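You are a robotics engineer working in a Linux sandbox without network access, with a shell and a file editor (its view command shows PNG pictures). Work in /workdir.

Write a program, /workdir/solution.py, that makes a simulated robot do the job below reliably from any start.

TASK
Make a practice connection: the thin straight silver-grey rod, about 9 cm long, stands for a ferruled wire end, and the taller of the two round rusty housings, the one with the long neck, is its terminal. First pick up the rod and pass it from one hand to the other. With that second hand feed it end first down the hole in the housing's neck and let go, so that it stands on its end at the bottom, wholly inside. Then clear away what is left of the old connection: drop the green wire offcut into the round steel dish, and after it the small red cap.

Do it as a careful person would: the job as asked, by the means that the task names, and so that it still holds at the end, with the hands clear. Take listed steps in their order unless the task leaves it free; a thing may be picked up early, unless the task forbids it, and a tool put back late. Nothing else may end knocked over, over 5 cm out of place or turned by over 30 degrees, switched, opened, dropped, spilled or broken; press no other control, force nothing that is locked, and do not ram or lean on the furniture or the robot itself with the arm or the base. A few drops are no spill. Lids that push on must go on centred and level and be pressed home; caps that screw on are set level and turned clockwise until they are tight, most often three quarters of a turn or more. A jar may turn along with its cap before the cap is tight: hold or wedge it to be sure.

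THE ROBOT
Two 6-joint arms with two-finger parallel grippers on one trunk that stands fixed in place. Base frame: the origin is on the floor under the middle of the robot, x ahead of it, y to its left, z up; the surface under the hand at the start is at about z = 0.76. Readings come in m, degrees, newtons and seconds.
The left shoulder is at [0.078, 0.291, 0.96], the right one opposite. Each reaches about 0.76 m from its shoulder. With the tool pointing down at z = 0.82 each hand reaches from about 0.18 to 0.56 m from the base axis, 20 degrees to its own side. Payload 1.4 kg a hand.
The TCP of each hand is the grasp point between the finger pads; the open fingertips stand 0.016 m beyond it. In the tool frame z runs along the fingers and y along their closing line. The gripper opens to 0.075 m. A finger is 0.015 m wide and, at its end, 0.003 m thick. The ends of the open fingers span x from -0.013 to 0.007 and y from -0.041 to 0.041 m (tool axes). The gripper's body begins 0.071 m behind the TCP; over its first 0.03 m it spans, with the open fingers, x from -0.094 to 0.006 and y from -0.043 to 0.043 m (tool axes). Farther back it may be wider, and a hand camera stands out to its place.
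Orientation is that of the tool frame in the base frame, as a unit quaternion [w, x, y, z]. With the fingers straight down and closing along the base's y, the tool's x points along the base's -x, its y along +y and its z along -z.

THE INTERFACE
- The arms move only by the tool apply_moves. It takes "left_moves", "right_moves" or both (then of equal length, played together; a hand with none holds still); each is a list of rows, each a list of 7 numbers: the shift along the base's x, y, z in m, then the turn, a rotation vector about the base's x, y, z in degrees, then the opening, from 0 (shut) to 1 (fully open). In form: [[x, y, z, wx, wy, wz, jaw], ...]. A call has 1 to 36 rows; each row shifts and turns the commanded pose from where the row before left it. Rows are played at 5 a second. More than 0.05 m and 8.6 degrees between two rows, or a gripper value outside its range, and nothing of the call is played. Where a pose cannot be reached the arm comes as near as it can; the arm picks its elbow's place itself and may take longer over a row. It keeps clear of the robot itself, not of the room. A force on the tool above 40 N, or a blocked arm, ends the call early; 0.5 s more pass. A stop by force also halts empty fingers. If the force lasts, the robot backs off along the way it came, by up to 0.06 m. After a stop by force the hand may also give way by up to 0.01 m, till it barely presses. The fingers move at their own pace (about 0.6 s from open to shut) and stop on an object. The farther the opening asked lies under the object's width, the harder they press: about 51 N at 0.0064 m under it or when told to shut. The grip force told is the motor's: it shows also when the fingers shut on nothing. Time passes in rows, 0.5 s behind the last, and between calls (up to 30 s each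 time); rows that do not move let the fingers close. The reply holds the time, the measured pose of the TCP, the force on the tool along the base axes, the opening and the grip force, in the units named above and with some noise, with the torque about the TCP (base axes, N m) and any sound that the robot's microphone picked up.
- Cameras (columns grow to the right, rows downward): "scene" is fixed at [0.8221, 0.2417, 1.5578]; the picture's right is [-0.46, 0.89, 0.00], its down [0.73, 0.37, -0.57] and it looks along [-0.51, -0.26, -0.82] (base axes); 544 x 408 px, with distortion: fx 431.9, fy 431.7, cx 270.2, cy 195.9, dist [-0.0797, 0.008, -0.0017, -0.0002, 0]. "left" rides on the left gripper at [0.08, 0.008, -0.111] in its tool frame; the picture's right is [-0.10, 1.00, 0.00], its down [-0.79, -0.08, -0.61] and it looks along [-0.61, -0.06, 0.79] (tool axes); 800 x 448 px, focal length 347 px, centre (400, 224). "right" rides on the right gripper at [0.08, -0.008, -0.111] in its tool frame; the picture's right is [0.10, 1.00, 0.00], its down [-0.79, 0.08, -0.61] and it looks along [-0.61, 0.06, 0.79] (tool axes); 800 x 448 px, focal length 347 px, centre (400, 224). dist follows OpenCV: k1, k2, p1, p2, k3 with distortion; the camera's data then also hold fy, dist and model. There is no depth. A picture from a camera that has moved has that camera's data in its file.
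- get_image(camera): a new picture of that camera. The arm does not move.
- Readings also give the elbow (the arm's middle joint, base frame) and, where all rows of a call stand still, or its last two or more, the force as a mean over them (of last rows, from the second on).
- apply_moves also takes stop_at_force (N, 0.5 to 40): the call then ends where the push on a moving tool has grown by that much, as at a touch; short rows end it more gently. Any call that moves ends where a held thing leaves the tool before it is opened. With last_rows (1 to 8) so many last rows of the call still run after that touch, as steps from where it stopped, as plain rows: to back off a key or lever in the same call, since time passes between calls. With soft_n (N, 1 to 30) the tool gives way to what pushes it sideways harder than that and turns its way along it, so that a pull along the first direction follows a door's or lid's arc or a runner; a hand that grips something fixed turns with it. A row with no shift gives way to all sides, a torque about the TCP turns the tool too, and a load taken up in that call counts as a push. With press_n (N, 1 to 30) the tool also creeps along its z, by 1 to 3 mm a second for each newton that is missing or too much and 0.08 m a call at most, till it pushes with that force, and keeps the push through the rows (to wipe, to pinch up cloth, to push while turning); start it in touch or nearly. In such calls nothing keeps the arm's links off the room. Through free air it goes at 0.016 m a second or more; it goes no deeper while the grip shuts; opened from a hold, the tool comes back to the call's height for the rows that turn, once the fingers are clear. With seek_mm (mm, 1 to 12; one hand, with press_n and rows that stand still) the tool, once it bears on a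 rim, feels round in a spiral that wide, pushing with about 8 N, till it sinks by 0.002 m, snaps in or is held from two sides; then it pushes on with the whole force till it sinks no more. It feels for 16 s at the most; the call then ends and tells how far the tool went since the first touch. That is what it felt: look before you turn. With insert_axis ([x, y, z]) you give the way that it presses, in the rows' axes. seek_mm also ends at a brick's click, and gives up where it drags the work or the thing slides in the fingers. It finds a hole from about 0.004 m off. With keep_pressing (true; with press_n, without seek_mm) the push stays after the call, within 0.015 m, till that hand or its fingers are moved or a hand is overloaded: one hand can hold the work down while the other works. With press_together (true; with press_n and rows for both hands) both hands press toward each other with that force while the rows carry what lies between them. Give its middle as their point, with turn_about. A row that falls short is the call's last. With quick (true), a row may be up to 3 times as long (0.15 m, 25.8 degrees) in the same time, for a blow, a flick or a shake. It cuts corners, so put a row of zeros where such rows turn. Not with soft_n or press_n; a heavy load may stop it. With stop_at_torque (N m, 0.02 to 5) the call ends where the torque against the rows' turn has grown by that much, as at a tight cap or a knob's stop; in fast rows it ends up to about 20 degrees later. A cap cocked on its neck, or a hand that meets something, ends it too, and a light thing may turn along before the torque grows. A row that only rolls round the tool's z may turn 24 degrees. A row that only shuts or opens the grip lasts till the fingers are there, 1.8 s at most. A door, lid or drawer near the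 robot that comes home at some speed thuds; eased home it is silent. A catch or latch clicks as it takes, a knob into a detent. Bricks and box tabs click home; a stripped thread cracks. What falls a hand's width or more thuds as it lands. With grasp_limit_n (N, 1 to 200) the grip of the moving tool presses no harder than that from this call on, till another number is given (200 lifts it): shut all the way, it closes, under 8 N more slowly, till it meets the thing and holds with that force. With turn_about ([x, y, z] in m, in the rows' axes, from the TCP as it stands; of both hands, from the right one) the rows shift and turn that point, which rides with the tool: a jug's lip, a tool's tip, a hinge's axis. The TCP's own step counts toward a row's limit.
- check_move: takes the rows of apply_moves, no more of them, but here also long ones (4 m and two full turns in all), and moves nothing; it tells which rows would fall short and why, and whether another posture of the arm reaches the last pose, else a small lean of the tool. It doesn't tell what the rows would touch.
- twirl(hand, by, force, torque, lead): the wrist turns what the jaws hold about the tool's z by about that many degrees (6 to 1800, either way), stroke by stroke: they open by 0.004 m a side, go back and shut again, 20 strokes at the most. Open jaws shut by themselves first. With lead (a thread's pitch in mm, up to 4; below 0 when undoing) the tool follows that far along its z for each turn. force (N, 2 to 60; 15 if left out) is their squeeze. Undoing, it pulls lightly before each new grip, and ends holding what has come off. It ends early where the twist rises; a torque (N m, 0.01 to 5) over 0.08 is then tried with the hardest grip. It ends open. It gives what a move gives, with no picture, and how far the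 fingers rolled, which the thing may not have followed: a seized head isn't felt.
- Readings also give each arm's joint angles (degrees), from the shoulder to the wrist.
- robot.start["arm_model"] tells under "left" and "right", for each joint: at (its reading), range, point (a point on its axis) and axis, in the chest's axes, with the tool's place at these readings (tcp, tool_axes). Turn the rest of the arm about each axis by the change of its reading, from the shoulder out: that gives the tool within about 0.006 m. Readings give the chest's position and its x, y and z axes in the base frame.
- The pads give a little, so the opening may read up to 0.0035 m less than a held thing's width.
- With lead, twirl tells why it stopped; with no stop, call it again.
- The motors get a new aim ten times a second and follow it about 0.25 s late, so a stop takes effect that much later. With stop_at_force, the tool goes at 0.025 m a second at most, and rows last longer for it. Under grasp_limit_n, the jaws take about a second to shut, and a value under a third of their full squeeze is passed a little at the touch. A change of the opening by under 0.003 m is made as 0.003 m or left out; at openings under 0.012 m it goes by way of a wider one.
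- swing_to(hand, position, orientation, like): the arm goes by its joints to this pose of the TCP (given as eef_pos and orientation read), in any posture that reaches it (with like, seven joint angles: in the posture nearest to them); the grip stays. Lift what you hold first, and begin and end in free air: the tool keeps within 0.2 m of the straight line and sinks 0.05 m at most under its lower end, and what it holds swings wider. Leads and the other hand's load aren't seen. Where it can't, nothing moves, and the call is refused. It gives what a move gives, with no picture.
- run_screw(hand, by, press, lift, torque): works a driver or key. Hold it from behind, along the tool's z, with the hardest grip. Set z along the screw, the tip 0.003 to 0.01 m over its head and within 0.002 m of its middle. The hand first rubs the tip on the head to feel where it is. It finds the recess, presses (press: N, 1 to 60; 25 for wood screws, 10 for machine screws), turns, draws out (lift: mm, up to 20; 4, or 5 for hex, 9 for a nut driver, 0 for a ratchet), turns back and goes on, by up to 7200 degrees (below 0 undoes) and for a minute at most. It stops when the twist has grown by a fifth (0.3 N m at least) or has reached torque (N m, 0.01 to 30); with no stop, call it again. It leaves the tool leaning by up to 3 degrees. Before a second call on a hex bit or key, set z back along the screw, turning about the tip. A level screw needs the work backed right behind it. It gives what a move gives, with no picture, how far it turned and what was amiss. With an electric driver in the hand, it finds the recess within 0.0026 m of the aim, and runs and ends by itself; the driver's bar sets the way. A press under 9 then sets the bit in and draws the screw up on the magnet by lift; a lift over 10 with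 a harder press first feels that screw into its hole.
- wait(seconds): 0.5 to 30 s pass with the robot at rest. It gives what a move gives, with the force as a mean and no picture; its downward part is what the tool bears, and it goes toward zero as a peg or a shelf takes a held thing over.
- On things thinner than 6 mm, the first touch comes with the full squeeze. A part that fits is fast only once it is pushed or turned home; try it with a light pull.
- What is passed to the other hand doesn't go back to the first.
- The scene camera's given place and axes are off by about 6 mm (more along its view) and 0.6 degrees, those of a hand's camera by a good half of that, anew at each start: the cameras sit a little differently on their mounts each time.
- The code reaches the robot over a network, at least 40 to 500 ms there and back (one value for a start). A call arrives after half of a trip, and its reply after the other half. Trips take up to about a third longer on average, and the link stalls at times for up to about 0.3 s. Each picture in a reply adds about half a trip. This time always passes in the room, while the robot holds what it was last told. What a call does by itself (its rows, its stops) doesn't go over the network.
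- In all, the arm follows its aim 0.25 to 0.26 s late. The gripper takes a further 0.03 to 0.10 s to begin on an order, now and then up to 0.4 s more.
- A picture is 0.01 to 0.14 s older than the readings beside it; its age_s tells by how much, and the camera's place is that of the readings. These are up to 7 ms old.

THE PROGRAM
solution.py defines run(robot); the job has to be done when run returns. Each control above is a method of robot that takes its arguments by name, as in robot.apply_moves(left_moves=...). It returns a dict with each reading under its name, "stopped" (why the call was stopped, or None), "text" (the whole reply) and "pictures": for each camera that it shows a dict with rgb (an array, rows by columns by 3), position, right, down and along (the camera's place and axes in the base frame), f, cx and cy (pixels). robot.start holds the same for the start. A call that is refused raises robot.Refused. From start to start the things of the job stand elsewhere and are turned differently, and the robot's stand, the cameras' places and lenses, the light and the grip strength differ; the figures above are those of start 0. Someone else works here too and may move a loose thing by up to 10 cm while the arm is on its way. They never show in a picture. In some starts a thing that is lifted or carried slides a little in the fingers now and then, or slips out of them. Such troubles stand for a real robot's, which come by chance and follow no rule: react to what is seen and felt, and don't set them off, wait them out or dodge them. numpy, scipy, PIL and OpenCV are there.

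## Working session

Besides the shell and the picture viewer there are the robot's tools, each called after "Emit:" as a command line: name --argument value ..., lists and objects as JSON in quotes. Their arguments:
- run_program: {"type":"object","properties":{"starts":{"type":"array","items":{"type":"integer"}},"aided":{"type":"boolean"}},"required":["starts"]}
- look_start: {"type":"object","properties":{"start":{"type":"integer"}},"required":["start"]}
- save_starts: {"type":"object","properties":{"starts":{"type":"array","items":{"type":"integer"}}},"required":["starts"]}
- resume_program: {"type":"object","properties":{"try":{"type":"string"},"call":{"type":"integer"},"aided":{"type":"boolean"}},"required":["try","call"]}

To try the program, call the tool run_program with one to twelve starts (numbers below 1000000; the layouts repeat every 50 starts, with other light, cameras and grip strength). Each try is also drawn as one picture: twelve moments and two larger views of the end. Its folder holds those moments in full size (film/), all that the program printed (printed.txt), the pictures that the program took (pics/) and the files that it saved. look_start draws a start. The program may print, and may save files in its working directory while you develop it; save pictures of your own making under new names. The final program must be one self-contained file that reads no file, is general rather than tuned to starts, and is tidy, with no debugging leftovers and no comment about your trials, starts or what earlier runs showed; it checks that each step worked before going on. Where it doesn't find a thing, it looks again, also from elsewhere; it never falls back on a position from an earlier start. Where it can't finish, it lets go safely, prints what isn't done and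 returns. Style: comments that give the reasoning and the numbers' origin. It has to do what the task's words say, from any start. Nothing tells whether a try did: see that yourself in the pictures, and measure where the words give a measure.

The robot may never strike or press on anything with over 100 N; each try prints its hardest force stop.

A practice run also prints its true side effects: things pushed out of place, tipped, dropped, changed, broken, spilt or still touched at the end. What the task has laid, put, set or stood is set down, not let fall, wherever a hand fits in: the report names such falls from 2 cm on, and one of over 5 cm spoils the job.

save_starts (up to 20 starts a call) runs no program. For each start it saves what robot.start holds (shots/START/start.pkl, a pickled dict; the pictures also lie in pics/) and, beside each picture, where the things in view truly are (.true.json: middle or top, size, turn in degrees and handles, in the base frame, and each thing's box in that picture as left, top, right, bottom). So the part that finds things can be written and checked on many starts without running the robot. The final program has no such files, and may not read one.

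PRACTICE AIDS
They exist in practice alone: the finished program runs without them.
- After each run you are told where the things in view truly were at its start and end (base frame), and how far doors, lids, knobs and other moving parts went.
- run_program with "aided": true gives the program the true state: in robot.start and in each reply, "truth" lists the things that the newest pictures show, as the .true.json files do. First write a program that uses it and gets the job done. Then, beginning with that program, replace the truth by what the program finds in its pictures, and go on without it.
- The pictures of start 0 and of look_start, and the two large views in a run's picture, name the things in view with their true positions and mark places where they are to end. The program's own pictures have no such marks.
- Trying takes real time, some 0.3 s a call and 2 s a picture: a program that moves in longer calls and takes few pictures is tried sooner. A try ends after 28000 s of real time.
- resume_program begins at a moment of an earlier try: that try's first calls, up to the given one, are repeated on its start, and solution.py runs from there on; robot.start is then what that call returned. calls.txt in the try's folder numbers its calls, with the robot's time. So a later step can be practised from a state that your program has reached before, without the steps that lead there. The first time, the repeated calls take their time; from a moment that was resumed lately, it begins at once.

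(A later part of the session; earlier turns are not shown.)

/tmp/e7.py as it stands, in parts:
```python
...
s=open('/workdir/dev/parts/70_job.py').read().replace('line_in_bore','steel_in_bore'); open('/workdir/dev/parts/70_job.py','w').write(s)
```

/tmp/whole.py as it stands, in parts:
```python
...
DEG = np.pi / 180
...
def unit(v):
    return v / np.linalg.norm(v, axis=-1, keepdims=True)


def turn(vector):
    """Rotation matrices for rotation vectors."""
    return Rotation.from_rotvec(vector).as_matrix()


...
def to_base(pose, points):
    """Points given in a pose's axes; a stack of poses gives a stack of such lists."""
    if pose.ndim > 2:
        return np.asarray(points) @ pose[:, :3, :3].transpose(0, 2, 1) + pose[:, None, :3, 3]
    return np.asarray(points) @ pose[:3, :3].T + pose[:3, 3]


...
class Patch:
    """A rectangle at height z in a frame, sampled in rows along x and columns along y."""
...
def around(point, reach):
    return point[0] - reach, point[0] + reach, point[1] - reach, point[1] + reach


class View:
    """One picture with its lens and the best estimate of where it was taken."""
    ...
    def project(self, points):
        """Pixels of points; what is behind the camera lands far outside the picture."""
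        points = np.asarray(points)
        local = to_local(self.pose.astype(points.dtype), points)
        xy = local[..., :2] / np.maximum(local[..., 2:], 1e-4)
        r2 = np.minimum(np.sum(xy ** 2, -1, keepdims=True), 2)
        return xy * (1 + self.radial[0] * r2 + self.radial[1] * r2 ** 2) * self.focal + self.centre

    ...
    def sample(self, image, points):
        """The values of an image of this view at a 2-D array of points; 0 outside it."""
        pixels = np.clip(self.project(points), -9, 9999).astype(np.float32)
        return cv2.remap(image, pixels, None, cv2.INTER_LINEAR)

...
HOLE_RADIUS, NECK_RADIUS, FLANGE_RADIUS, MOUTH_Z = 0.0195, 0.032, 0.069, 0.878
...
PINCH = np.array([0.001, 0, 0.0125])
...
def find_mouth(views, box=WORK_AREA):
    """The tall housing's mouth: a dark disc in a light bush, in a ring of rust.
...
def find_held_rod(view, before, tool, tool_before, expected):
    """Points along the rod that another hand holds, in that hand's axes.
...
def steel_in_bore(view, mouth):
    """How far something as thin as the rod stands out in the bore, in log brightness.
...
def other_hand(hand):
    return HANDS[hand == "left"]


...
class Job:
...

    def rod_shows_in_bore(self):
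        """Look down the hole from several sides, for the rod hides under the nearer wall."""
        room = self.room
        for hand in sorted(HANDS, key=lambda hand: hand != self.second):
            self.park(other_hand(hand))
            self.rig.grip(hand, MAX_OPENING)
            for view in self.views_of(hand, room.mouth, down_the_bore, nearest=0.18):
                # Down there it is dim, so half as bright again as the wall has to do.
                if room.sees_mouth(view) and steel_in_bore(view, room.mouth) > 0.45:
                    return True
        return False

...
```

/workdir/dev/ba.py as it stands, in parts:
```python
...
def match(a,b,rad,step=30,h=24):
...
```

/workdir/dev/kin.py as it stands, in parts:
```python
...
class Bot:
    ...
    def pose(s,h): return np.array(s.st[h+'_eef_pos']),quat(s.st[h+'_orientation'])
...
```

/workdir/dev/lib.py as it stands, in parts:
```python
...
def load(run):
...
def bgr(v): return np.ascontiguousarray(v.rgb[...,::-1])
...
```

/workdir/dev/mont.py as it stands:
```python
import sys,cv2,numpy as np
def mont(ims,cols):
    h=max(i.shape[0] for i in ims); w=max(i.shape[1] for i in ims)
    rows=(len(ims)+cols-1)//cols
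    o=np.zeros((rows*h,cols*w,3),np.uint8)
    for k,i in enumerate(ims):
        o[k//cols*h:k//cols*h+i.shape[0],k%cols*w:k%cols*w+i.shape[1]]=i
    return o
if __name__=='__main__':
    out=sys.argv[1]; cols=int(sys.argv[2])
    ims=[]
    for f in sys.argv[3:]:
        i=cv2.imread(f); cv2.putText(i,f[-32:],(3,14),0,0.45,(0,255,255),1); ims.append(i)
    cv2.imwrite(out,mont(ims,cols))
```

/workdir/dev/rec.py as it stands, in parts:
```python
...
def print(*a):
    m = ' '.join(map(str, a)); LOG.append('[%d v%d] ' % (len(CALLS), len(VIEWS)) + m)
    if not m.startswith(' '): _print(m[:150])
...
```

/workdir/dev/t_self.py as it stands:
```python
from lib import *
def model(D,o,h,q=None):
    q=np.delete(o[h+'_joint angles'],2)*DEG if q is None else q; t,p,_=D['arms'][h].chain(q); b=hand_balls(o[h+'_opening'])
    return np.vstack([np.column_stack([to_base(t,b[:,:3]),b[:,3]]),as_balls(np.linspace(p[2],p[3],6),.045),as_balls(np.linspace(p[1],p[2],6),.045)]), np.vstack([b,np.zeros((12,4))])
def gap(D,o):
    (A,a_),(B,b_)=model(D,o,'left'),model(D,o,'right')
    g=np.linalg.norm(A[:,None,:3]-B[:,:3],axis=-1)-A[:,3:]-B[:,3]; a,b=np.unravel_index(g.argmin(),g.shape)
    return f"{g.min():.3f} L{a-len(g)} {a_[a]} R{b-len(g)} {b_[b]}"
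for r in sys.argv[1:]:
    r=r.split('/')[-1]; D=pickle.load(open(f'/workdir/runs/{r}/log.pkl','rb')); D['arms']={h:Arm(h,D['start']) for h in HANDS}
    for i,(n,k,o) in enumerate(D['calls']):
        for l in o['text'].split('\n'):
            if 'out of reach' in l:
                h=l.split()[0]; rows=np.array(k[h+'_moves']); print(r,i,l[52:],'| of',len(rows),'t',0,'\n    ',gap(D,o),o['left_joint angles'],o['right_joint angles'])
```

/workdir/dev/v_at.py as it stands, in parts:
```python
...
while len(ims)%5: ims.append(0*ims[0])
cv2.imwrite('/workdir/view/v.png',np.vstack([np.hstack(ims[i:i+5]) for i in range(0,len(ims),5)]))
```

Emit:
run_program --starts '[105,218,311,419,534,606,724,801,937,1039,1129,1228]'

```text
start 105: the program ran to its end; ended at 345 s after 159 calls; force stops 0; side effects: none; picture: runs/015_start105/film.png
truly, at the start (base frame, m): welding rod stub middle [0.593, -0.099, 0.762], turned 89.0 degrees; green wire offcut middle [0.575, 0.175, 0.762], turned -170.0 degrees; steel parts dish middle [0.434, 0.155, 0.781], turned -173.0 degrees; red thread cap middle [0.367, -0.004, 0.768], turned 9.0 degrees; nut middle [0.414, 0.152, 0.778], turned -173.0 degrees; nut middle [0.471, 0.18, 0.778], turned -173.0 degrees; slatted gate leaf middle [0.414, -0.641, 1.186], turned to 0.0 degrees (shut 0.0, open 170.0); lattice gate middle [0.527, -0.586, 1.183], turned to 0.0 degrees (shut 32.0, open -35.0); tall bearing housing middle [0.61, 0.05, 0.819], turned -90.0 degrees; rusty wire offcut middle [0.661, -0.485, 0.761], turned -112.0 degrees; swarf crumb middle [0.665, -0.459, 0.762], turned 10.0 degrees
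truly, at the end (base frame, m): green wire offcut middle [0.419, 0.169, 0.776], turned 142.0 degrees; steel parts dish middle [0.434, 0.155, 0.781], turned -173.0 degrees; red thread cap middle [0.442, 0.137, 0.782], turned 35.0 degrees; nut middle [0.414, 0.152, 0.778], turned -173.0 degrees; nut middle [0.471, 0.18, 0.778], turned -173.0 degrees; slatted gate leaf middle [0.414, -0.641, 1.186], turned to 0.0 degrees (shut 0.0, open 170.0); lattice gate middle [0.527, -0.586, 1.183], turned to 0.0 degrees (shut 32.0, open -35.0)
truly, parts that move: slatted gate leaf turns from 0 (shut) to 170 (open) degrees: 0 at the start, 0 to 0 on the way, 0 at the end; lattice gate turns from 32 (shut) to -35 (open) degrees: 0 at the start, 0 to 0 on the way, 0 at the end
Done.
[real s 467 pictures 37 ]

start 218: the program ran to its end; ended at 331 s after 164 calls; force stops 0; side effects: none; picture: runs/015_start218/film.png
truly, at the start (base frame, m): welding rod stub middle [0.469, -0.171, 0.762], turned 81.0 degrees; tall housing bush top [0.61, 0.0, 0.76], turned -115.0 degrees; green wire offcut middle [0.674, 0.23, 0.762], turned 168.0 degrees; steel parts dish middle [0.45, 0.1, 0.781], turned -90.0 degrees; red thread cap middle [0.493, -0.047, 0.768], turned -63.0 degrees; nut middle [0.43, 0.14, 0.778], turned -90.0 degrees; nut middle [0.45, 0.08, 0.778], turned -90.0 degrees; slatted gate leaf middle [0.414, -0.691, 1.186], turned to 0.0 degrees (shut 0.0, open 170.0); lattice gate middle [0.526, -0.636, 1.183], turned to 0.0 degrees (shut 32.0, open -35.0); tall bearing housing middle [0.61, 0.0, 0.819], turned -90.0 degrees
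truly, at the end (base frame, m): tall housing bush top [0.61, 0.0, 0.76], turned -115.0 degrees; green wire offcut middle [0.451, 0.094, 0.776], turned 84.0 degrees; steel parts dish middle [0.45, 0.1, 0.781], turned -90.0 degrees; red thread cap middle [0.466, 0.141, 0.782], turned -114.0 degrees; nut middle [0.43, 0.14, 0.778], turned -90.0 degrees; nut middle [0.45, 0.08, 0.778], turned -90.0 degrees; slatted gate leaf middle [0.414, -0.691, 1.186], turned to 0.0 degrees (shut 0.0, open 170.0); lattice gate middle [0.526, -0.636, 1.183], turned to 0.0 degrees (shut 32.0, open -35.0); short bearing housing middle [0.655, 0.411, 0.794], turned -43.0 degrees
truly, parts that move: slatted gate leaf turns from 0 (shut) to 170 (open) degrees: 0 at the start, 0 to 0 on the way, 0 at the end; lattice gate turns from 32 (shut) to -35 (open) degrees: 0 at the start, 0 to 0 on the way, 0 at the end
Done.
[real s 444 pictures 38 ]

start 311: the program ran to its end; ended at 355 s after 162 calls; force stops 0; side effects: none; picture: runs/015_start311/film.png
truly, at the start (base frame, m): welding rod stub middle [0.409, -0.189, 0.762], turned 150.0 degrees; green wire offcut middle [0.642, 0.122, 0.762], turned -3.0 degrees; steel parts dish middle [0.4, 0.1, 0.781], turned -90.0 degrees; red thread cap middle [0.43, -0.089, 0.768], turned 56.0 degrees; nut middle [0.38, 0.14, 0.778], turned -90.0 degrees; nut middle [0.4, 0.08, 0.778], turned -90.0 degrees; slatted gate leaf middle [0.364, -0.691, 1.186], turned to 0.0 degrees (shut 0.0, open 170.0); lattice gate middle [0.476, -0.636, 1.183], turned to 0.0 degrees (shut 32.0, open -35.0); tall bearing housing middle [0.56, 0.0, 0.819], turned -90.0 degrees; swarf crumb middle [0.615, -0.509, 0.762], turned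 10.0 degrees; rusty wire offcut middle [0.611, -0.535, 0.761], turned -112.0 degrees
truly, at the end (base frame, m): tall housing bush top [0.56, 0.0, 0.76], turned -115.0 degrees; green wire offcut middle [0.401, 0.114, 0.776], turned -85.0 degrees; steel parts dish middle [0.4, 0.1, 0.781], turned -90.0 degrees; red thread cap middle [0.43, 0.069, 0.782], turned 55.0 degrees; nut middle [0.38, 0.14, 0.778], turned -90.0 degrees; nut middle [0.4, 0.08, 0.778], turned -90.0 degrees; lattice gate middle [0.476, -0.636, 1.183], turned to 0.0 degrees (shut 32.0, open -35.0); slatted gate leaf middle [0.364, -0.691, 1.186], turned to 0.0 degrees (shut 0.0, open 170.0); short bearing housing middle [0.605, 0.411, 0.794], turned -43.0 degrees; yellow cold chisel middle [0.621, -0.185, 0.771], turned 62.0 degrees
truly, parts that move: slatted gate leaf turns from 0 (shut) to 170 (open) degrees: 0 at the start, 0 to 0 on the way, 0 at the end; lattice gate turns from 32 (shut) to -35 (open) degrees: 0 at the start, 0 to 0 on the way, 0 at the end
Done.
[real s 469 pictures 38 ]

start 419: the program ran to its end; ended at 357 s after 163 calls; force stops 0; side effects: none; picture: runs/015_start419/film.png
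truly, at the start (base frame, m): welding rod stub middle [0.377, -0.111, 0.762], turned -154.0 degrees; green wire offcut middle [0.63, 0.134, 0.762], turned 176.0 degrees; steel parts dish middle [0.371, 0.11, 0.781], turned 160.0 degrees; red thread cap middle [0.447, -0.068, 0.768], turned 10.0 degrees; nut middle [0.352, 0.117, 0.778], turned 160.0 degrees; nut middle [0.415, 0.115, 0.778], turned 160.0 degrees; tall bearing housing middle [0.56, 0.0, 0.819], turned -90.0 degrees
truly, at the end (base frame, m): tall housing bush top [0.56, 0.0, 0.76], turned -115.0 degrees; green wire offcut middle [0.356, 0.111, 0.776], turned 4.0 degrees; steel parts dish middle [0.371, 0.11, 0.781], turned 160.0 degrees; red thread cap middle [0.389, 0.082, 0.782], turned -1.0 degrees; nut middle [0.352, 0.117, 0.778], turned 160.0 degrees; nut middle [0.415, 0.115, 0.778], turned 160.0 degrees; lattice gate middle [0.476, -0.636, 1.183], turned to 0.0 degrees (shut 32.0, open -35.0); slatted gate leaf middle [0.364, -0.691, 1.186], turned to 0.0 degrees (shut 0.0, open 170.0); short bearing housing middle [0.605, 0.411, 0.794], turned -43.0 degrees; yellow cold chisel middle [0.621, -0.185, 0.771], turned 62.0 degrees
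truly, parts that move: lattice gate turns from 32 (shut) to -35 (open) degrees: 0 at the start, 0 to 0 on the way, 0 at the end; slatted gate leaf turns from 0 (shut) to 170 (open) degrees: 0 at the start, 0 to 0 on the way, 0 at the end
Done.
[real s 492 pictures 37 ]

start 534: the program ran to its end; ended at 337 s after 164 calls; force stops 0; side effects: none; picture: runs/015_start534/film.png
truly, at the start (base frame, m): welding rod stub middle [0.433, -0.159, 0.762], turned -81.0 degrees; green wire offcut middle [0.576, 0.128, 0.762], turned -27.0 degrees; steel parts dish middle [0.332, 0.042, 0.781], turned 65.0 degrees; red thread cap middle [0.387, -0.116, 0.768], turned 159.0 degrees; nut middle [0.34, 0.06, 0.778], turned 65.0 degrees; nut middle [0.333, -0.003, 0.778], turned 65.0 degrees; slatted gate leaf middle [0.364, -0.691, 1.186], turned to 0.0 degrees (shut 0.0, open 170.0); lattice gate middle [0.476, -0.636, 1.183], turned to 0.0 degrees (shut 32.0, open -35.0); tall bearing housing middle [0.56, 0.0, 0.819], turned -90.0 degrees; swarf crumb middle [0.615, -0.509, 0.762], turned 10.0 degrees; swarf crumb middle [0.605, -0.56, 0.762], turned 60.0 degrees; rusty wire offcut middle [0.611, -0.535, 0.761], turned -112.0 degrees; rusty wire offcut middle [0.628, -0.564, 0.761], turned -134.0 degrees
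truly, at the end (base frame, m): tall housing bush top [0.56, 0.0, 0.76], turned -115.0 degrees; green wire offcut middle [0.332, 0.054, 0.776], turned -92.0 degrees; steel parts dish middle [0.332, 0.042, 0.781], turned 65.0 degrees; red thread cap middle [0.362, 0.008, 0.782], turned -96.0 degrees; nut middle [0.34, 0.06, 0.778], turned 65.0 degrees; short bearing housing middle [0.605, 0.411, 0.794], turned -43.0 degrees; lattice gate middle [0.476, -0.636, 1.183], turned to 0.0 degrees (shut 32.0, open -35.0); nut middle [0.333, -0.003, 0.778], turned 65.0 degrees; slatted gate leaf middle [0.364, -0.691, 1.186], turned to 0.0 degrees (shut 0.0, open 170.0); yellow cold chisel middle [0.621, -0.185, 0.771], turned 62.0 degrees
truly, parts that move: slatted gate leaf turns from 0 (shut) to 170 (open) degrees: 0 at the start, 0 to 0 on the way, 0 at the end; lattice gate turns from 32 (shut) to -35 (open) degrees: 0 at the start, 0 to 0 on the way, 0 at the end
Done.
[real s 470 pictures 39 ]

start 606: the program ran to its end; ended at 384 s after 162 calls; force stops 0; side effects: none; picture: runs/015_start606/film.png
truly, at the start (base frame, m): welding rod stub middle [0.409, -0.068, 0.762], turned 43.0 degrees; tall housing bush top [0.56, -0.05, 0.76], turned -115.0 degrees; green wire offcut middle [0.598, 0.085, 0.762], turned 167.0 degrees; steel parts dish middle [0.4, 0.05, 0.781], turned -90.0 degrees; red thread cap middle [0.43, -0.192, 0.768], turned 67.0 degrees; nut middle [0.38, 0.09, 0.778], turned -90.0 degrees; nut middle [0.4, 0.03, 0.778], turned -90.0 degrees; tall bearing housing middle [0.56, -0.05, 0.819], turned -90.0 degrees; yellow cold chisel middle [0.621, -0.235, 0.771], turned 62.0 degrees; short bearing housing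 middle [0.605, 0.361, 0.794], turned -43.0 degrees
truly, at the end (base frame, m): tall housing bush top [0.56, -0.05, 0.76], turned -115.0 degrees; green wire offcut middle [0.398, 0.033, 0.776], turned 92.0 degrees; steel parts dish middle [0.4, 0.05, 0.781], turned -90.0 degrees; red thread cap middle [0.423, 0.083, 0.782], turned 90.0 degrees; nut middle [0.38, 0.09, 0.778], turned -90.0 degrees; short bearing housing middle [0.605, 0.361, 0.794], turned -43.0 degrees; nut middle [0.4, 0.03, 0.778], turned -90.0 degrees; yellow cold chisel middle [0.621, -0.235, 0.771], turned 62.0 degrees; lattice gate middle [0.476, -0.686, 1.183], turned to 0.0 degrees (shut 32.0, open -35.0)
truly, parts that move: lattice gate turns from 32 (shut) to -35 (open) degrees: 0 at the start, 0 to 0 on the way, 0 at the end; slatted gate leaf turns from 0 (shut) to 170 (open) degrees: 0 at the start, 0 to 0 on the way, 0 at the end
Done.
[real s 527 pictures 38 ]

start 724: the program ran to its end; ended at 404 s after 199 calls; force stops 0; side effects: none; picture: runs/015_start724/film.png
truly, at the start (base frame, m): welding rod stub middle [0.409, -0.079, 0.762], turned -133.0 degrees; green wire offcut middle [0.637, 0.241, 0.762], turned -96.0 degrees; steel parts dish middle [0.39, 0.207, 0.781], turned 172.0 degrees; red thread cap middle [0.419, -0.01, 0.768], turned -171.0 degrees; nut middle [0.37, 0.21, 0.778], turned 172.0 degrees; nut middle [0.432, 0.221, 0.778], turned 172.0 degrees; slatted gate leaf middle [0.364, -0.641, 1.186], turned to 0.0 degrees (shut 0.0, open 170.0); lattice gate middle [0.477, -0.586, 1.183], turned to 0.0 degrees (shut 32.0, open -35.0); tall bearing housing middle [0.56, 0.05, 0.819], turned -90.0 degrees; swarf crumb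 middle [0.615, -0.459, 0.762], turned 10.0 degrees; rusty wire offcut middle [0.611, -0.485, 0.761], turned -112.0 degrees; short bearing housing middle [0.605, 0.461, 0.794], turned -43.0 degrees; rusty wire offcut middle [0.628, -0.514, 0.761], turned -134.0 degrees; steel wire offcut middle [0.646, -0.473, 0.761], turned -167.0 degrees; rusty wire offcut middle [0.658, -0.479, 0.761], turned -146.0 degrees
truly, at the end (base frame, m): tall housing bush top [0.56, 0.05, 0.76], turned -115.0 degrees; green wire offcut middle [0.416, 0.214, 0.776], turned -152.0 degrees; steel parts dish middle [0.39, 0.207, 0.781], turned 172.0 degrees; red thread cap middle [0.381, 0.178, 0.782], turned -106.0 degrees; nut middle [0.37, 0.21, 0.778], turned 172.0 degrees; nut middle [0.432, 0.221, 0.778], turned 172.0 degrees; slatted gate leaf middle [0.364, -0.641, 1.186], turned to 0.0 degrees (shut 0.0, open 170.0); lattice gate middle [0.477, -0.586, 1.183], turned to 0.0 degrees (shut 32.0, open -35.0); short bearing housing middle [0.605, 0.461, 0.794], turned -43.0 degrees
truly, parts that move: slatted gate leaf turns from 0 (shut) to 170 (open) degrees: 0 at the start, 0 to 0 on the way, 0 at the end; lattice gate turns from 32 (shut) to -35 (open) degrees: 0 at the start, 0 to 0 on the way, 0 at the end
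Setback: the right arm stopped: a pose was out of its reach.
Setback: the rod has shifted in the fingers.
Setback: the rod sat badly for passing.
Done.
[real s 571 pictures 44 ]

start 801: the program ran to its end; ended at 332 s after 161 calls; force stops 0; side effects: none; picture: runs/015_start801/film.png
truly, at the start (base frame, m): welding rod stub middle [0.368, -0.095, 0.762], turned 54.0 degrees; green wire offcut middle [0.621, 0.151, 0.762], turned -179.0 degrees; steel parts dish middle [0.379, 0.103, 0.781], turned 178.0 degrees; red thread cap middle [0.437, -0.093, 0.768], turned 93.0 degrees; nut middle [0.359, 0.104, 0.778], turned 178.0 degrees; nut middle [0.42, 0.122, 0.778], turned 178.0 degrees; tall bearing housing middle [0.56, 0.0, 0.819], turned -90.0 degrees; yellow cold chisel middle [0.621, -0.185, 0.771], turned 62.0 degrees
truly, at the end (base frame, m): tall housing bush top [0.56, 0.0, 0.76], turned -115.0 degrees; green wire offcut middle [0.372, 0.102, 0.776], turned 26.0 degrees; steel parts dish middle [0.379, 0.103, 0.781], turned 178.0 degrees; red thread cap middle [0.407, 0.077, 0.782], turned 94.0 degrees; nut middle [0.359, 0.104, 0.778], turned 178.0 degrees; nut middle [0.42, 0.122, 0.778], turned 178.0 degrees; lattice gate middle [0.476, -0.636, 1.183], turned to 0.0 degrees (shut 32.0, open -35.0); slatted gate leaf middle [0.364, -0.691, 1.186], turned to 0.0 degrees (shut 0.0, open 170.0); short bearing housing middle [0.605, 0.411, 0.794], turned -43.0 degrees; yellow cold chisel middle [0.621, -0.185, 0.771], turned 62.0 degrees
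truly, parts that move: lattice gate turns from 32 (shut) to -35 (open) degrees: 0 at the start, 0 to 0 on the way, 0 at the end; slatted gate leaf turns from 0 (shut) to 170 (open) degrees: 0 at the start, 0 to 0 on the way, 0 at the end
Done.
[real s 467 pictures 37 ]

start 937: the program ran to its end; ended at 295 s after 157 calls; force stops 0; side effects: none; picture: runs/015_start937/film.png
truly, at the start (base frame, m): welding rod stub middle [0.365, -0.241, 0.762], turned -144.0 degrees; green wire offcut middle [0.591, 0.102, 0.762], turned -3.0 degrees; steel parts dish middle [0.342, 0.075, 0.781], turned -119.0 degrees; red thread cap middle [0.395, -0.153, 0.768], turned 94.0 degrees; nut middle [0.344, 0.12, 0.778], turned -119.0 degrees; nut middle [0.332, 0.057, 0.778], turned -119.0 degrees; tall bearing housing middle [0.56, -0.05, 0.819], turned -90.0 degrees; yellow cold chisel middle [0.621, -0.235, 0.771], turned 62.0 degrees; short bearing housing middle [0.605, 0.361, 0.794], turned -43.0 degrees
truly, at the end (base frame, m): green wire offcut middle [0.34, 0.071, 0.776], turned 92.0 degrees; steel parts dish middle [0.342, 0.075, 0.781], turned -119.0 degrees; red thread cap middle [0.367, 0.105, 0.782], turned 131.0 degrees; nut middle [0.344, 0.12, 0.778], turned -119.0 degrees; nut middle [0.332, 0.057, 0.778], turned -119.0 degrees; short bearing housing middle [0.605, 0.361, 0.794], turned -43.0 degrees; yellow cold chisel middle [0.621, -0.235, 0.771], turned 62.0 degrees; lattice gate middle [0.476, -0.686, 1.183], turned to 0.0 degrees (shut 32.0, open -35.0); slatted gate leaf middle [0.364, -0.741, 1.186], turned to 0.0 degrees (shut 0.0, open 170.0)
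truly, parts that move: lattice gate turns from 32 (shut) to -35 (open) degrees: 0 at the start, 0 to 0 on the way, 0 at the end; slatted gate leaf turns from 0 (shut) to 170 (open) degrees: 0 at the start, 0 to 0 on the way, 0 at the end
Done.
[real s 441 pictures 37 ]

start 1039: the program ran to its end; ended at 413 s after 214 calls; force stops 0; side effects: none; picture: runs/015_start1039/film.png
truly, at the start (base frame, m): welding rod stub middle [0.511, -0.14, 0.762], turned -71.0 degrees; green wire offcut middle [0.615, 0.136, 0.762], turned 166.0 degrees; steel parts dish middle [0.359, 0.115, 0.781], turned -15.0 degrees; red thread cap middle [0.444, -0.049, 0.768], turned -149.0 degrees; nut middle [0.315, 0.106, 0.778], turned -15.0 degrees; nut middle [0.378, 0.11, 0.778], turned -15.0 degrees; slatted gate leaf middle [0.364, -0.691, 1.186], turned to 0.0 degrees (shut 0.0, open 170.0); tall bearing housing middle [0.56, 0.0, 0.819], turned -90.0 degrees; lattice gate middle [0.477, -0.636, 1.183], turned to 0.0 degrees (shut 32.0, open -35.0); swarf crumb middle [0.615, -0.509, 0.762], turned 10.0 degrees; rusty wire offcut middle [0.611, -0.535, 0.761], turned -112.0 degrees; rusty wire offcut middle [0.628, -0.564, 0.761], turned -134.0 degrees
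truly, at the end (base frame, m): tall housing bush top [0.56, 0.0, 0.76], turned -115.0 degrees; green wire offcut middle [0.339, 0.13, 0.776], turned 4.0 degrees; steel parts dish middle [0.359, 0.115, 0.781], turned -14.0 degrees; red thread cap middle [0.389, 0.146, 0.782], turned 141.0 degrees; nut middle [0.315, 0.106, 0.778], turned -14.0 degrees; nut middle [0.378, 0.11, 0.778], turned -14.0 degrees; lattice gate middle [0.477, -0.636, 1.183], turned to 0.0 degrees (shut 32.0, open -35.0); short bearing housing middle [0.605, 0.411, 0.794], turned -43.0 degrees; slatted gate leaf middle [0.364, -0.691, 1.186], turned to 0.0 degrees (shut 0.0, open 170.0); yellow cold chisel middle [0.621, -0.185, 0.771], turned 62.0 degrees
truly, parts that move: slatted gate leaf turns from 0 (shut) to 170 (open) degrees: 0 at the start, 0 to 0 on the way, 0 at the end; lattice gate turns from 32 (shut) to -35 (open) degrees: 0 at the start, 0 to 0 on the way, 0 at the end
The rod went down the hole and is nowhere outside, but does not show inside.
Done.
[real s 541 pictures 54 ]

start 1129: the program ran to its end; ended at 290 s after 160 calls; force stops 0; side effects: none; picture: runs/015_start1129/film.png
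truly, at the start (base frame, m): welding rod stub middle [0.534, -0.186, 0.762], turned -101.0 degrees; green wire offcut middle [0.571, 0.278, 0.762], turned 17.0 degrees; steel parts dish middle [0.396, 0.176, 0.781], turned -98.0 degrees; red thread cap middle [0.361, 0.03, 0.768], turned -6.0 degrees; nut middle [0.382, 0.218, 0.778], turned -98.0 degrees; nut middle [0.393, 0.156, 0.778], turned -98.0 degrees; slatted gate leaf middle [0.364, -0.641, 1.186], turned to 0.0 degrees (shut 0.0, open 170.0); lattice gate middle [0.477, -0.586, 1.183], turned to 0.0 degrees (shut 32.0, open -35.0); tall bearing housing middle [0.56, 0.05, 0.819], turned -90.0 degrees; swarf crumb middle [0.605, -0.51, 0.762], turned 60.0 degrees; swarf crumb middle [0.615, -0.459, 0.762], turned 10.0 degrees; rusty wire offcut middle [0.611, -0.485, 0.761], turned -112.0 degrees; rusty wire offcut middle [0.628, -0.514, 0.761], turned -134.0 degrees; steel wire offcut middle [0.646, -0.473, 0.761], turned -167.0 degrees; rusty wire offcut middle [0.658, -0.479, 0.761], turned -146.0 degrees
truly, at the end (base frame, m): tall housing bush top [0.56, 0.05, 0.76], turned -115.0 degrees; green wire offcut middle [0.394, 0.198, 0.776], turned -81.0 degrees; steel parts dish middle [0.396, 0.176, 0.781], turned -98.0 degrees; red thread cap middle [0.431, 0.152, 0.782], turned -5.0 degrees; nut middle [0.382, 0.218, 0.778], turned -98.0 degrees; nut middle [0.393, 0.156, 0.778], turned -98.0 degrees; slatted gate leaf middle [0.364, -0.641, 1.186], turned to 0.0 degrees (shut 0.0, open 170.0); lattice gate middle [0.477, -0.586, 1.183], turned to 0.0 degrees (shut 32.0, open -35.0); short bearing housing middle [0.605, 0.461, 0.794], turned -43.0 degrees; swarf crumb middle [0.615, -0.459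, 0.762], turned 10.0 degrees
truly, parts that move: slatted gate leaf turns from 0 (shut) to 170 (open) degrees: 0 at the start, 0 to 0 on the way, 0 at the end; lattice gate turns from 32 (shut) to -35 (open) degrees: 0 at the start, 0 to 0 on the way, 0 at the end
Done.
[real s 407 pictures 37 ]

start 1228: the program ran to its end; ended at 333 s after 160 calls; force stops 0; side effects: none; picture: runs/015_start1228/film.png
truly, at the start (base frame, m): welding rod stub middle [0.566, -0.204, 0.762], turned -64.0 degrees; green wire offcut middle [0.653, 0.272, 0.762], turned 88.0 degrees; steel parts dish middle [0.422, 0.147, 0.781], turned -22.0 degrees; red thread cap middle [0.497, -0.013, 0.768], turned -99.0 degrees; nut middle [0.377, 0.143, 0.778], turned -22.0 degrees; nut middle [0.441, 0.14, 0.778], turned -22.0 degrees; slatted gate leaf middle [0.414, -0.641, 1.186], turned to 0.0 degrees (shut 0.0, open 170.0); lattice gate middle [0.526, -0.586, 1.183], turned to 0.0 degrees (shut 32.0, open -35.0); tall bearing housing middle [0.61, 0.05, 0.819], turned -90.0 degrees
truly, at the end (base frame, m): tall housing bush top [0.61, 0.05, 0.76], turned -115.0 degrees; green wire offcut middle [0.427, 0.139, 0.776], turned 145.0 degrees; steel parts dish middle [0.422, 0.147, 0.781], turned -22.0 degrees; red thread cap middle [0.391, 0.18, 0.782], turned -105.0 degrees; nut middle [0.377, 0.143, 0.778], turned -22.0 degrees; nut middle [0.441, 0.14, 0.778], turned -22.0 degrees; slatted gate leaf middle [0.414, -0.641, 1.186], turned to 0.0 degrees (shut 0.0, open 170.0); lattice gate middle [0.526, -0.586, 1.183], turned to 0.0 degrees (shut 32.0, open -35.0)
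truly, parts that move: slatted gate leaf turns from 0 (shut) to 170 (open) degrees: 0 at the start, 0 to 0 on the way, 0 at the end; lattice gate turns from 32 (shut) to -35 (open) degrees: 0 at the start, 0 to 0 on the way, 0 at the end
Done.
[real s 466 pictures 37 ]
```

```bash
cd /workdir; cut -c1-170 runs/015_start724/trace.txt | head -22; cd dev; python3 t_self.py ../runs/015_start724 | cut -c1-220; for r in ../runs/015_*; do echo $r $(grep -h "  bore" $r/trace.txt | awk '{print $(NF-1),$NF}'); done; python3 - <<'E'
from lib import *
D=load('015_start1039'); ims=[]
for i,v in enumerate(D['V']):
    if 'rod_shows' in v.tag or (v.tag.startswith('feed')) or ('locate < connect' in v.tag and v.camera=='scene' and i>15):
        m=find_mouth([v],around([.56,0],.1)); m=np.array([.56,0,.878]) if m is None else m
        p=Patch(around(m,.03),MOUTH_Z,.00025); im=v.sample(v.rgb,p.points)[::-1,::-1,::-1]; im=np.ascontiguousarray((255*(im/255.)**.55).astype(np.uint8))
        cv2.putText(im,f'{i} {v.camera} {steel_in_bore(v,m):.2f} {np.arccos(unit(v.pose[:3,3]-m)[2])/DEG:.0f}',(3,12),0,.45,(0,255,255),1); ims.append(im)
while len(ims)%4: ims.append(0*ims[0])
cv2.imwrite('/workdir/view/v.png',np.vstack([np.hstack(ims[i:i+4]) for i in range(0,len(ims),4)]))
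E
```

```text
[48 t100 v16] settle: right miss [ 0.4  1.  -7.3] F [-4.1, -2.4, 5.0]
[49 t102 v16] grip: right to 0.000 f200: gap 0.0029 force 57.0 z -0.0008
[50 t104 v16] pick: rod right p[ 0.412 -0.074  0.813] h47 s-0 t3 m35 root [-36.5   0.   15.8] tip [49.4 -0.  11.3] gap 0.0029
[50 t104 v16] meeting: 1.6 p[0.382 0.007 0.844] h-68 s-21 t-46 m18 wanted [-3.5  0.   1.6] [39.   0.  75.3]
[57 v17] Setback: the right arm stopped: a pose was out of its reach.
[59 t130 v17] meeting: 1.7 p[0.413 0.02  0.856] h-46 s26 t-31 m48 wanted [-3.5  0.   1.6] [39.   0.  75.3]
[69 t145 v20] inspect: right root [-37.6   0.   46.4] tip [ 19.3   0.  -16.8] gap 0.0029
[69 t145 v20] taking: inf p[0.397 0.02  0.876] h-46 s25 t47 m45
[69 v20] Setback: the rod has shifted in the fingers.
[71 t154 v20] meeting: inf p[ 0.365 -0.15   0.833] h-0 s0 t48 m27 wanted [-3.5  0.   1.6] [39.   0.  75.3]
[71 t154 v20] lowering: 4.2 p[ 0.352 -0.245  0.778] h-62 s0 t40 m32
[74 t162 v20] settle: right miss [-1.1  5.9 -0.7] F [-0.5, -3.2, 5.3]
[76 v20] Setback: the rod sat badly for passing.
[89 t190 v23] settle: right miss [ 1.8 -0.6 -7.4] F [-3.9, -1.5, 8.2]
[90 t191 v23] grip: right to 0.000 f200: gap 0.0029 force 57.1 z -0.0006
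[91 t193 v23] pick: rod right p[ 0.357 -0.266  0.814] h-62 s-0 t0 m48 root [-31.3  -0.   13.5] tip [54.8  0.  13.5] gap 0.0029
[91 t193 v23] meeting: 1.6 p[0.399 0.002 0.854] h-68 s13 t-31 m24 wanted [-3.5  0.   1.6] [39.   0.  75.3]
[101 t213 v26] inspect: right root [-30.    0.   13.5] tip [55.   0.  13.5] gap 0.0029
[101 t213 v26] taking: 0.6 p[0.371 0.047 0.869] h66 s-55 t-1 m14
[110 t232 v27] grip: left to 0.000 f200: gap 0.0032 force 56.7 z 0.0959
[113 t241 v27] hand_over: root [-2.9  0.   1.5] tip [39.4  0.  75.2] gap 0.0032
[123 t258 v30] inspect: left root [-1.8  0.   3.7] tip [40.6  0.  77.4] gap 0.0029
015_start724 55 m can: row 2 (row 2: the arm would meet the other arm; short by 0.006 m and 0.0 degrees) | of 3 t 0 
     0.052 L-25 [-0.078 -0.03  -0.08   0.024] R-10 [0. 0. 0. 0.] [63.0, 20.4, 0.0, 95.3, 45.8, 129.0, 23.9] [22.2, 57.8, 0.0, 69.8, 74.0, 42.5, 89.9]
../runs/015_start1039 left 1.76 left 0.25 left 0.3 left 0.19 right 0.32 right 0.25 right 0.32
../runs/015_start105 left 1.56 left 1.49
../runs/015_start1129 left 1.65 left 1.68
../runs/015_start1228 left 1.78 left 0.8
../runs/015_start218 left 1.78 left 0.66
../runs/015_start311 left 1.86 left 0.5
../runs/015_start419 left 1.87 left 1.71
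../runs/015_start534 left 1.79 left 1.37
../runs/015_start606 right 1.05 right 1.17
../runs/015_start724 left 1.76 left 0.63
../runs/015_start801 left 1.81 left 1.36
../runs/015_start937 left 1.91 left 0.52
```

View /workdir/view/v.png

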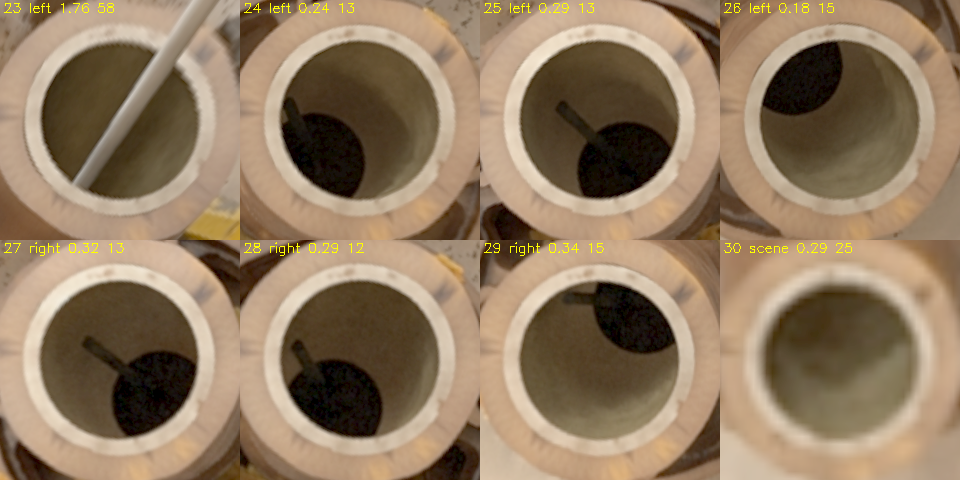

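```bash
cd /workdir/dev && python3 - <<'E'
from lib import *
D=load('015_start724'); V=D['V']; ims=[]
for i in (16,17,18,19):
    v=V[i]; im=bgr(v).copy(); print(i,v.camera,v.tag[:30],v.call)
    if v.camera=='left':
        for pts,c in ((np.array([[-.0365,0,.0158],[.0494,0,.0113]]),(0,255,0)),(np.array([[-.0376,0,.0464],[.0193,0,-.0168]]),(0,0,255))):
            for p in v.project(to_base(v.tools['right'],pts)): cv2.circle(im,tuple(p.round().astype(int)),5,c,1)
    ims.append(im)
cv2.imwrite('/workdir/view/v.png',np.vstack([np.hstack(ims[:2]),np.hstack(ims[2:])]))
for c in range(50,70):
    n,k,o=D['calls'][c]
    if 'left_eef_pos' in o: print(c,n,[a[0] for a in k if 'moves' in a],o['left_eef_pos'],o['right_eef_pos'],o['right_opening'])
E
```

```text
16 left views_of < inspect < g < hand_ 55
17 left views_of < inspect < g < hand_ 64
18 right inspect < g < hand_over < g 67
19 left inspect < g < hand_over < g 69
50 apply_moves ['r'] [0.268, 0.34, 1.0009] [0.3957, -0.008, 0.8623] 0.0029
51 apply_moves ['l'] [0.268, 0.34, 1.0009] [0.3957, -0.008, 0.8624] 0.0029
52 apply_moves ['l'] [0.3172, -0.005, 0.9385] [0.3958, -0.0082, 0.8623] 0.0029
53 wait [] [0.3171, -0.0051, 0.9386] [0.3959, -0.0082, 0.8623] 0.0029
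55 apply_moves ['r'] [0.3171, -0.0052, 0.9386] [0.389, -0.0014, 0.8558] 0.0029
56 swing_to [] [0.3172, -0.0052, 0.9386] [0.3887, -0.0022, 0.8551] 0.0029
57 wait [] [0.3172, -0.0054, 0.9387] [0.3887, -0.002, 0.8552] 0.0029
58 apply_moves ['l'] [0.2688, 0.3424, 1.0007] [0.3887, -0.0019, 0.8553] 0.0029
59 apply_moves ['r'] [0.2689, 0.3425, 1.0007] [0.4158, 0.0059, 0.8751] 0.0029
60 apply_moves ['l'] [0.2689, 0.3425, 1.0007] [0.4155, 0.0058, 0.8754] 0.0029
61 apply_moves ['l'] [0.4417, 0.075, 0.9365] [0.4153, 0.0058, 0.8754] 0.0029
62 wait [] [0.4417, 0.0749, 0.9365] [0.4154, 0.0055, 0.8755] 0.0029
64 apply_moves ['r'] [0.4417, 0.0745, 0.9365] [0.4125, 0.0194, 0.8599] 0.0029
65 wait [] [0.4419, 0.0743, 0.9366] [0.4125, 0.0194, 0.86] 0.0029
67 wait [] [0.4419, 0.0742, 0.9366] [0.4124, 0.0194, 0.8599] 0.0029
69 wait [] [0.4419, 0.0741, 0.9365] [0.4123, 0.0195, 0.8597] 0.0029
```

View /workdir/view/v.png

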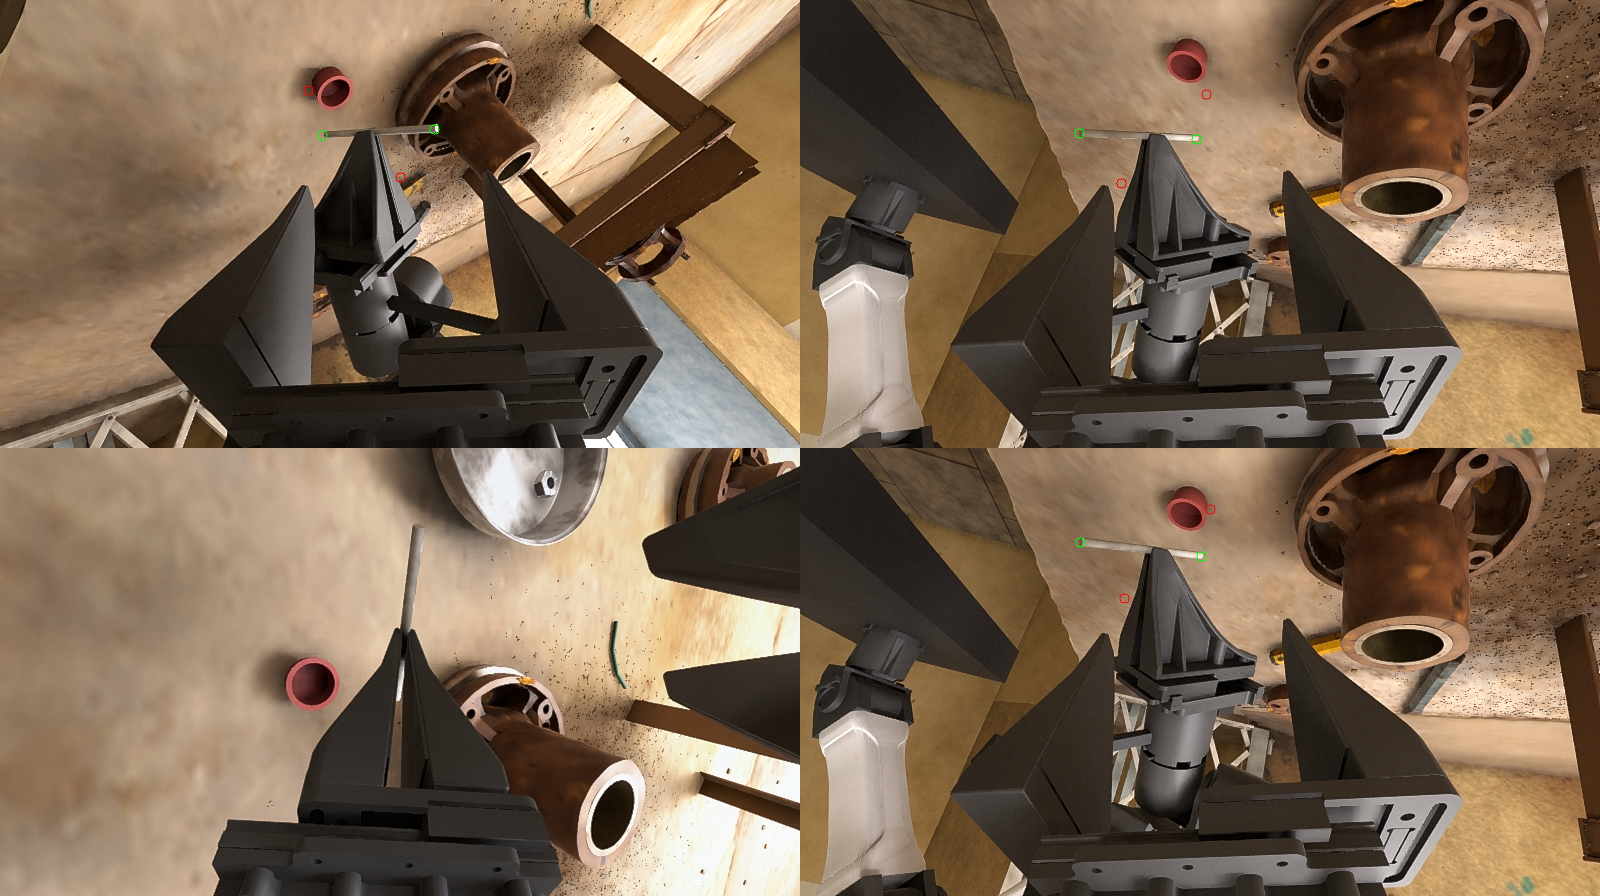

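```bash
cd /workdir/dev && cat > mk_held.py <<'E'
from lib import *
import re
out=[]
for r in sorted(glob.glob('/workdir/runs/01[0-9]_*')):
    if not os.path.exists(r+'/trace.txt'): continue
    L=open(r+'/trace.txt').read().split('\n'); D=load(r.split('/')[-1]); V=D['V']
    num=lambda s:np.array([float(a) for a in s.split()])/1e3
    ev=[(int(m[1]),m[2],num(m[3]),num(m[4])) for l in L for m in [re.match(r'\[(\d+) .*\] (pick: rod|hand_over|inspect).* root \[(.*?)\] tip \[(.*?)\]',l)] if m]
    for k,v in enumerate(V):
        if v.tag.startswith('inspect') and V[k-1].tag.startswith('inspect') and V[k-2].tag.startswith('views_of'):
            h=other_hand(v.camera); e=[x for x in ev if x[0]<v.call and x[1]!='inspect'][-1]
            tool=V[k-1].tool; back=np.linalg.inv(V[k-1].tools[h])@V[k-2].tools[h]
            for w in (v,V[k-2]): w.bare=None; w.png=None; w.reading=None
            out.append((r[-13:],k,e[1][0],v,V[k-2],tool,tool@back,np.linspace(e[2],e[3],17)))
pickle.dump([(a,b,c,v.__dict__,w.__dict__,*rest) for a,b,c,v,w,*rest in out],open('/tmp/held.pkl','wb')); print(len(out))
E
python3 mk_held.py; cat > t_held2.py <<'E'
from lib import *
def V_(d): v=View.__new__(View); v.__dict__.update(d); return v
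H=[(a,b,c,V_(v),V_(w),*rest) for a,b,c,v,w,*rest in pickle.load(open('/tmp/held.pkl','rb'))]
def swing(e,a):
    return PINCH+(e-PINCH)@turn([0,a,0]).T
if __name__=='__main__':
  for a in (0,-25,25):
    bad=[]; E=[]
    for r,k,c,v,w,t,tb,e in H:
        f=find_held_rod(v,w,t,tb,swing(e,a*DEG))
        if f is None: bad.append(f'{r}:{k}{c} None'); continue
        d=(f[-1]-e[-1])[[0,2]]*1e3
        if np.linalg.norm(d)>7: bad.append(f'{r}:{k}{c} {d.round()}')
        else: E.append(d)
    print(a,len(E),np.std(E,0),bad)
E
python3 t_held2.py
```

```text
124
0 121 [1.95  1.438] ['s/014_start21:21p [8. 1.]', 's/014_start31:33p [7. 1.]', '/015_start724:19p [-30. -28.]']
-25 119 [1.943 1.413] ['ns/010_start5:18p [ -2. -70.]', 'ns/010_start5:21p [-18. -70.]', 'ns/011_start5:18p None', 's/014_start21:21p [8. 1.]', 's/014_start31:33p [7. 1.]']
25 120 [1.95  1.443] ['s/011_start18:18p None', 's/014_start21:21p [8. 1.]', 's/014_start31:33p [7. 1.]', '/015_start724:19p [-28. -52.]']
```

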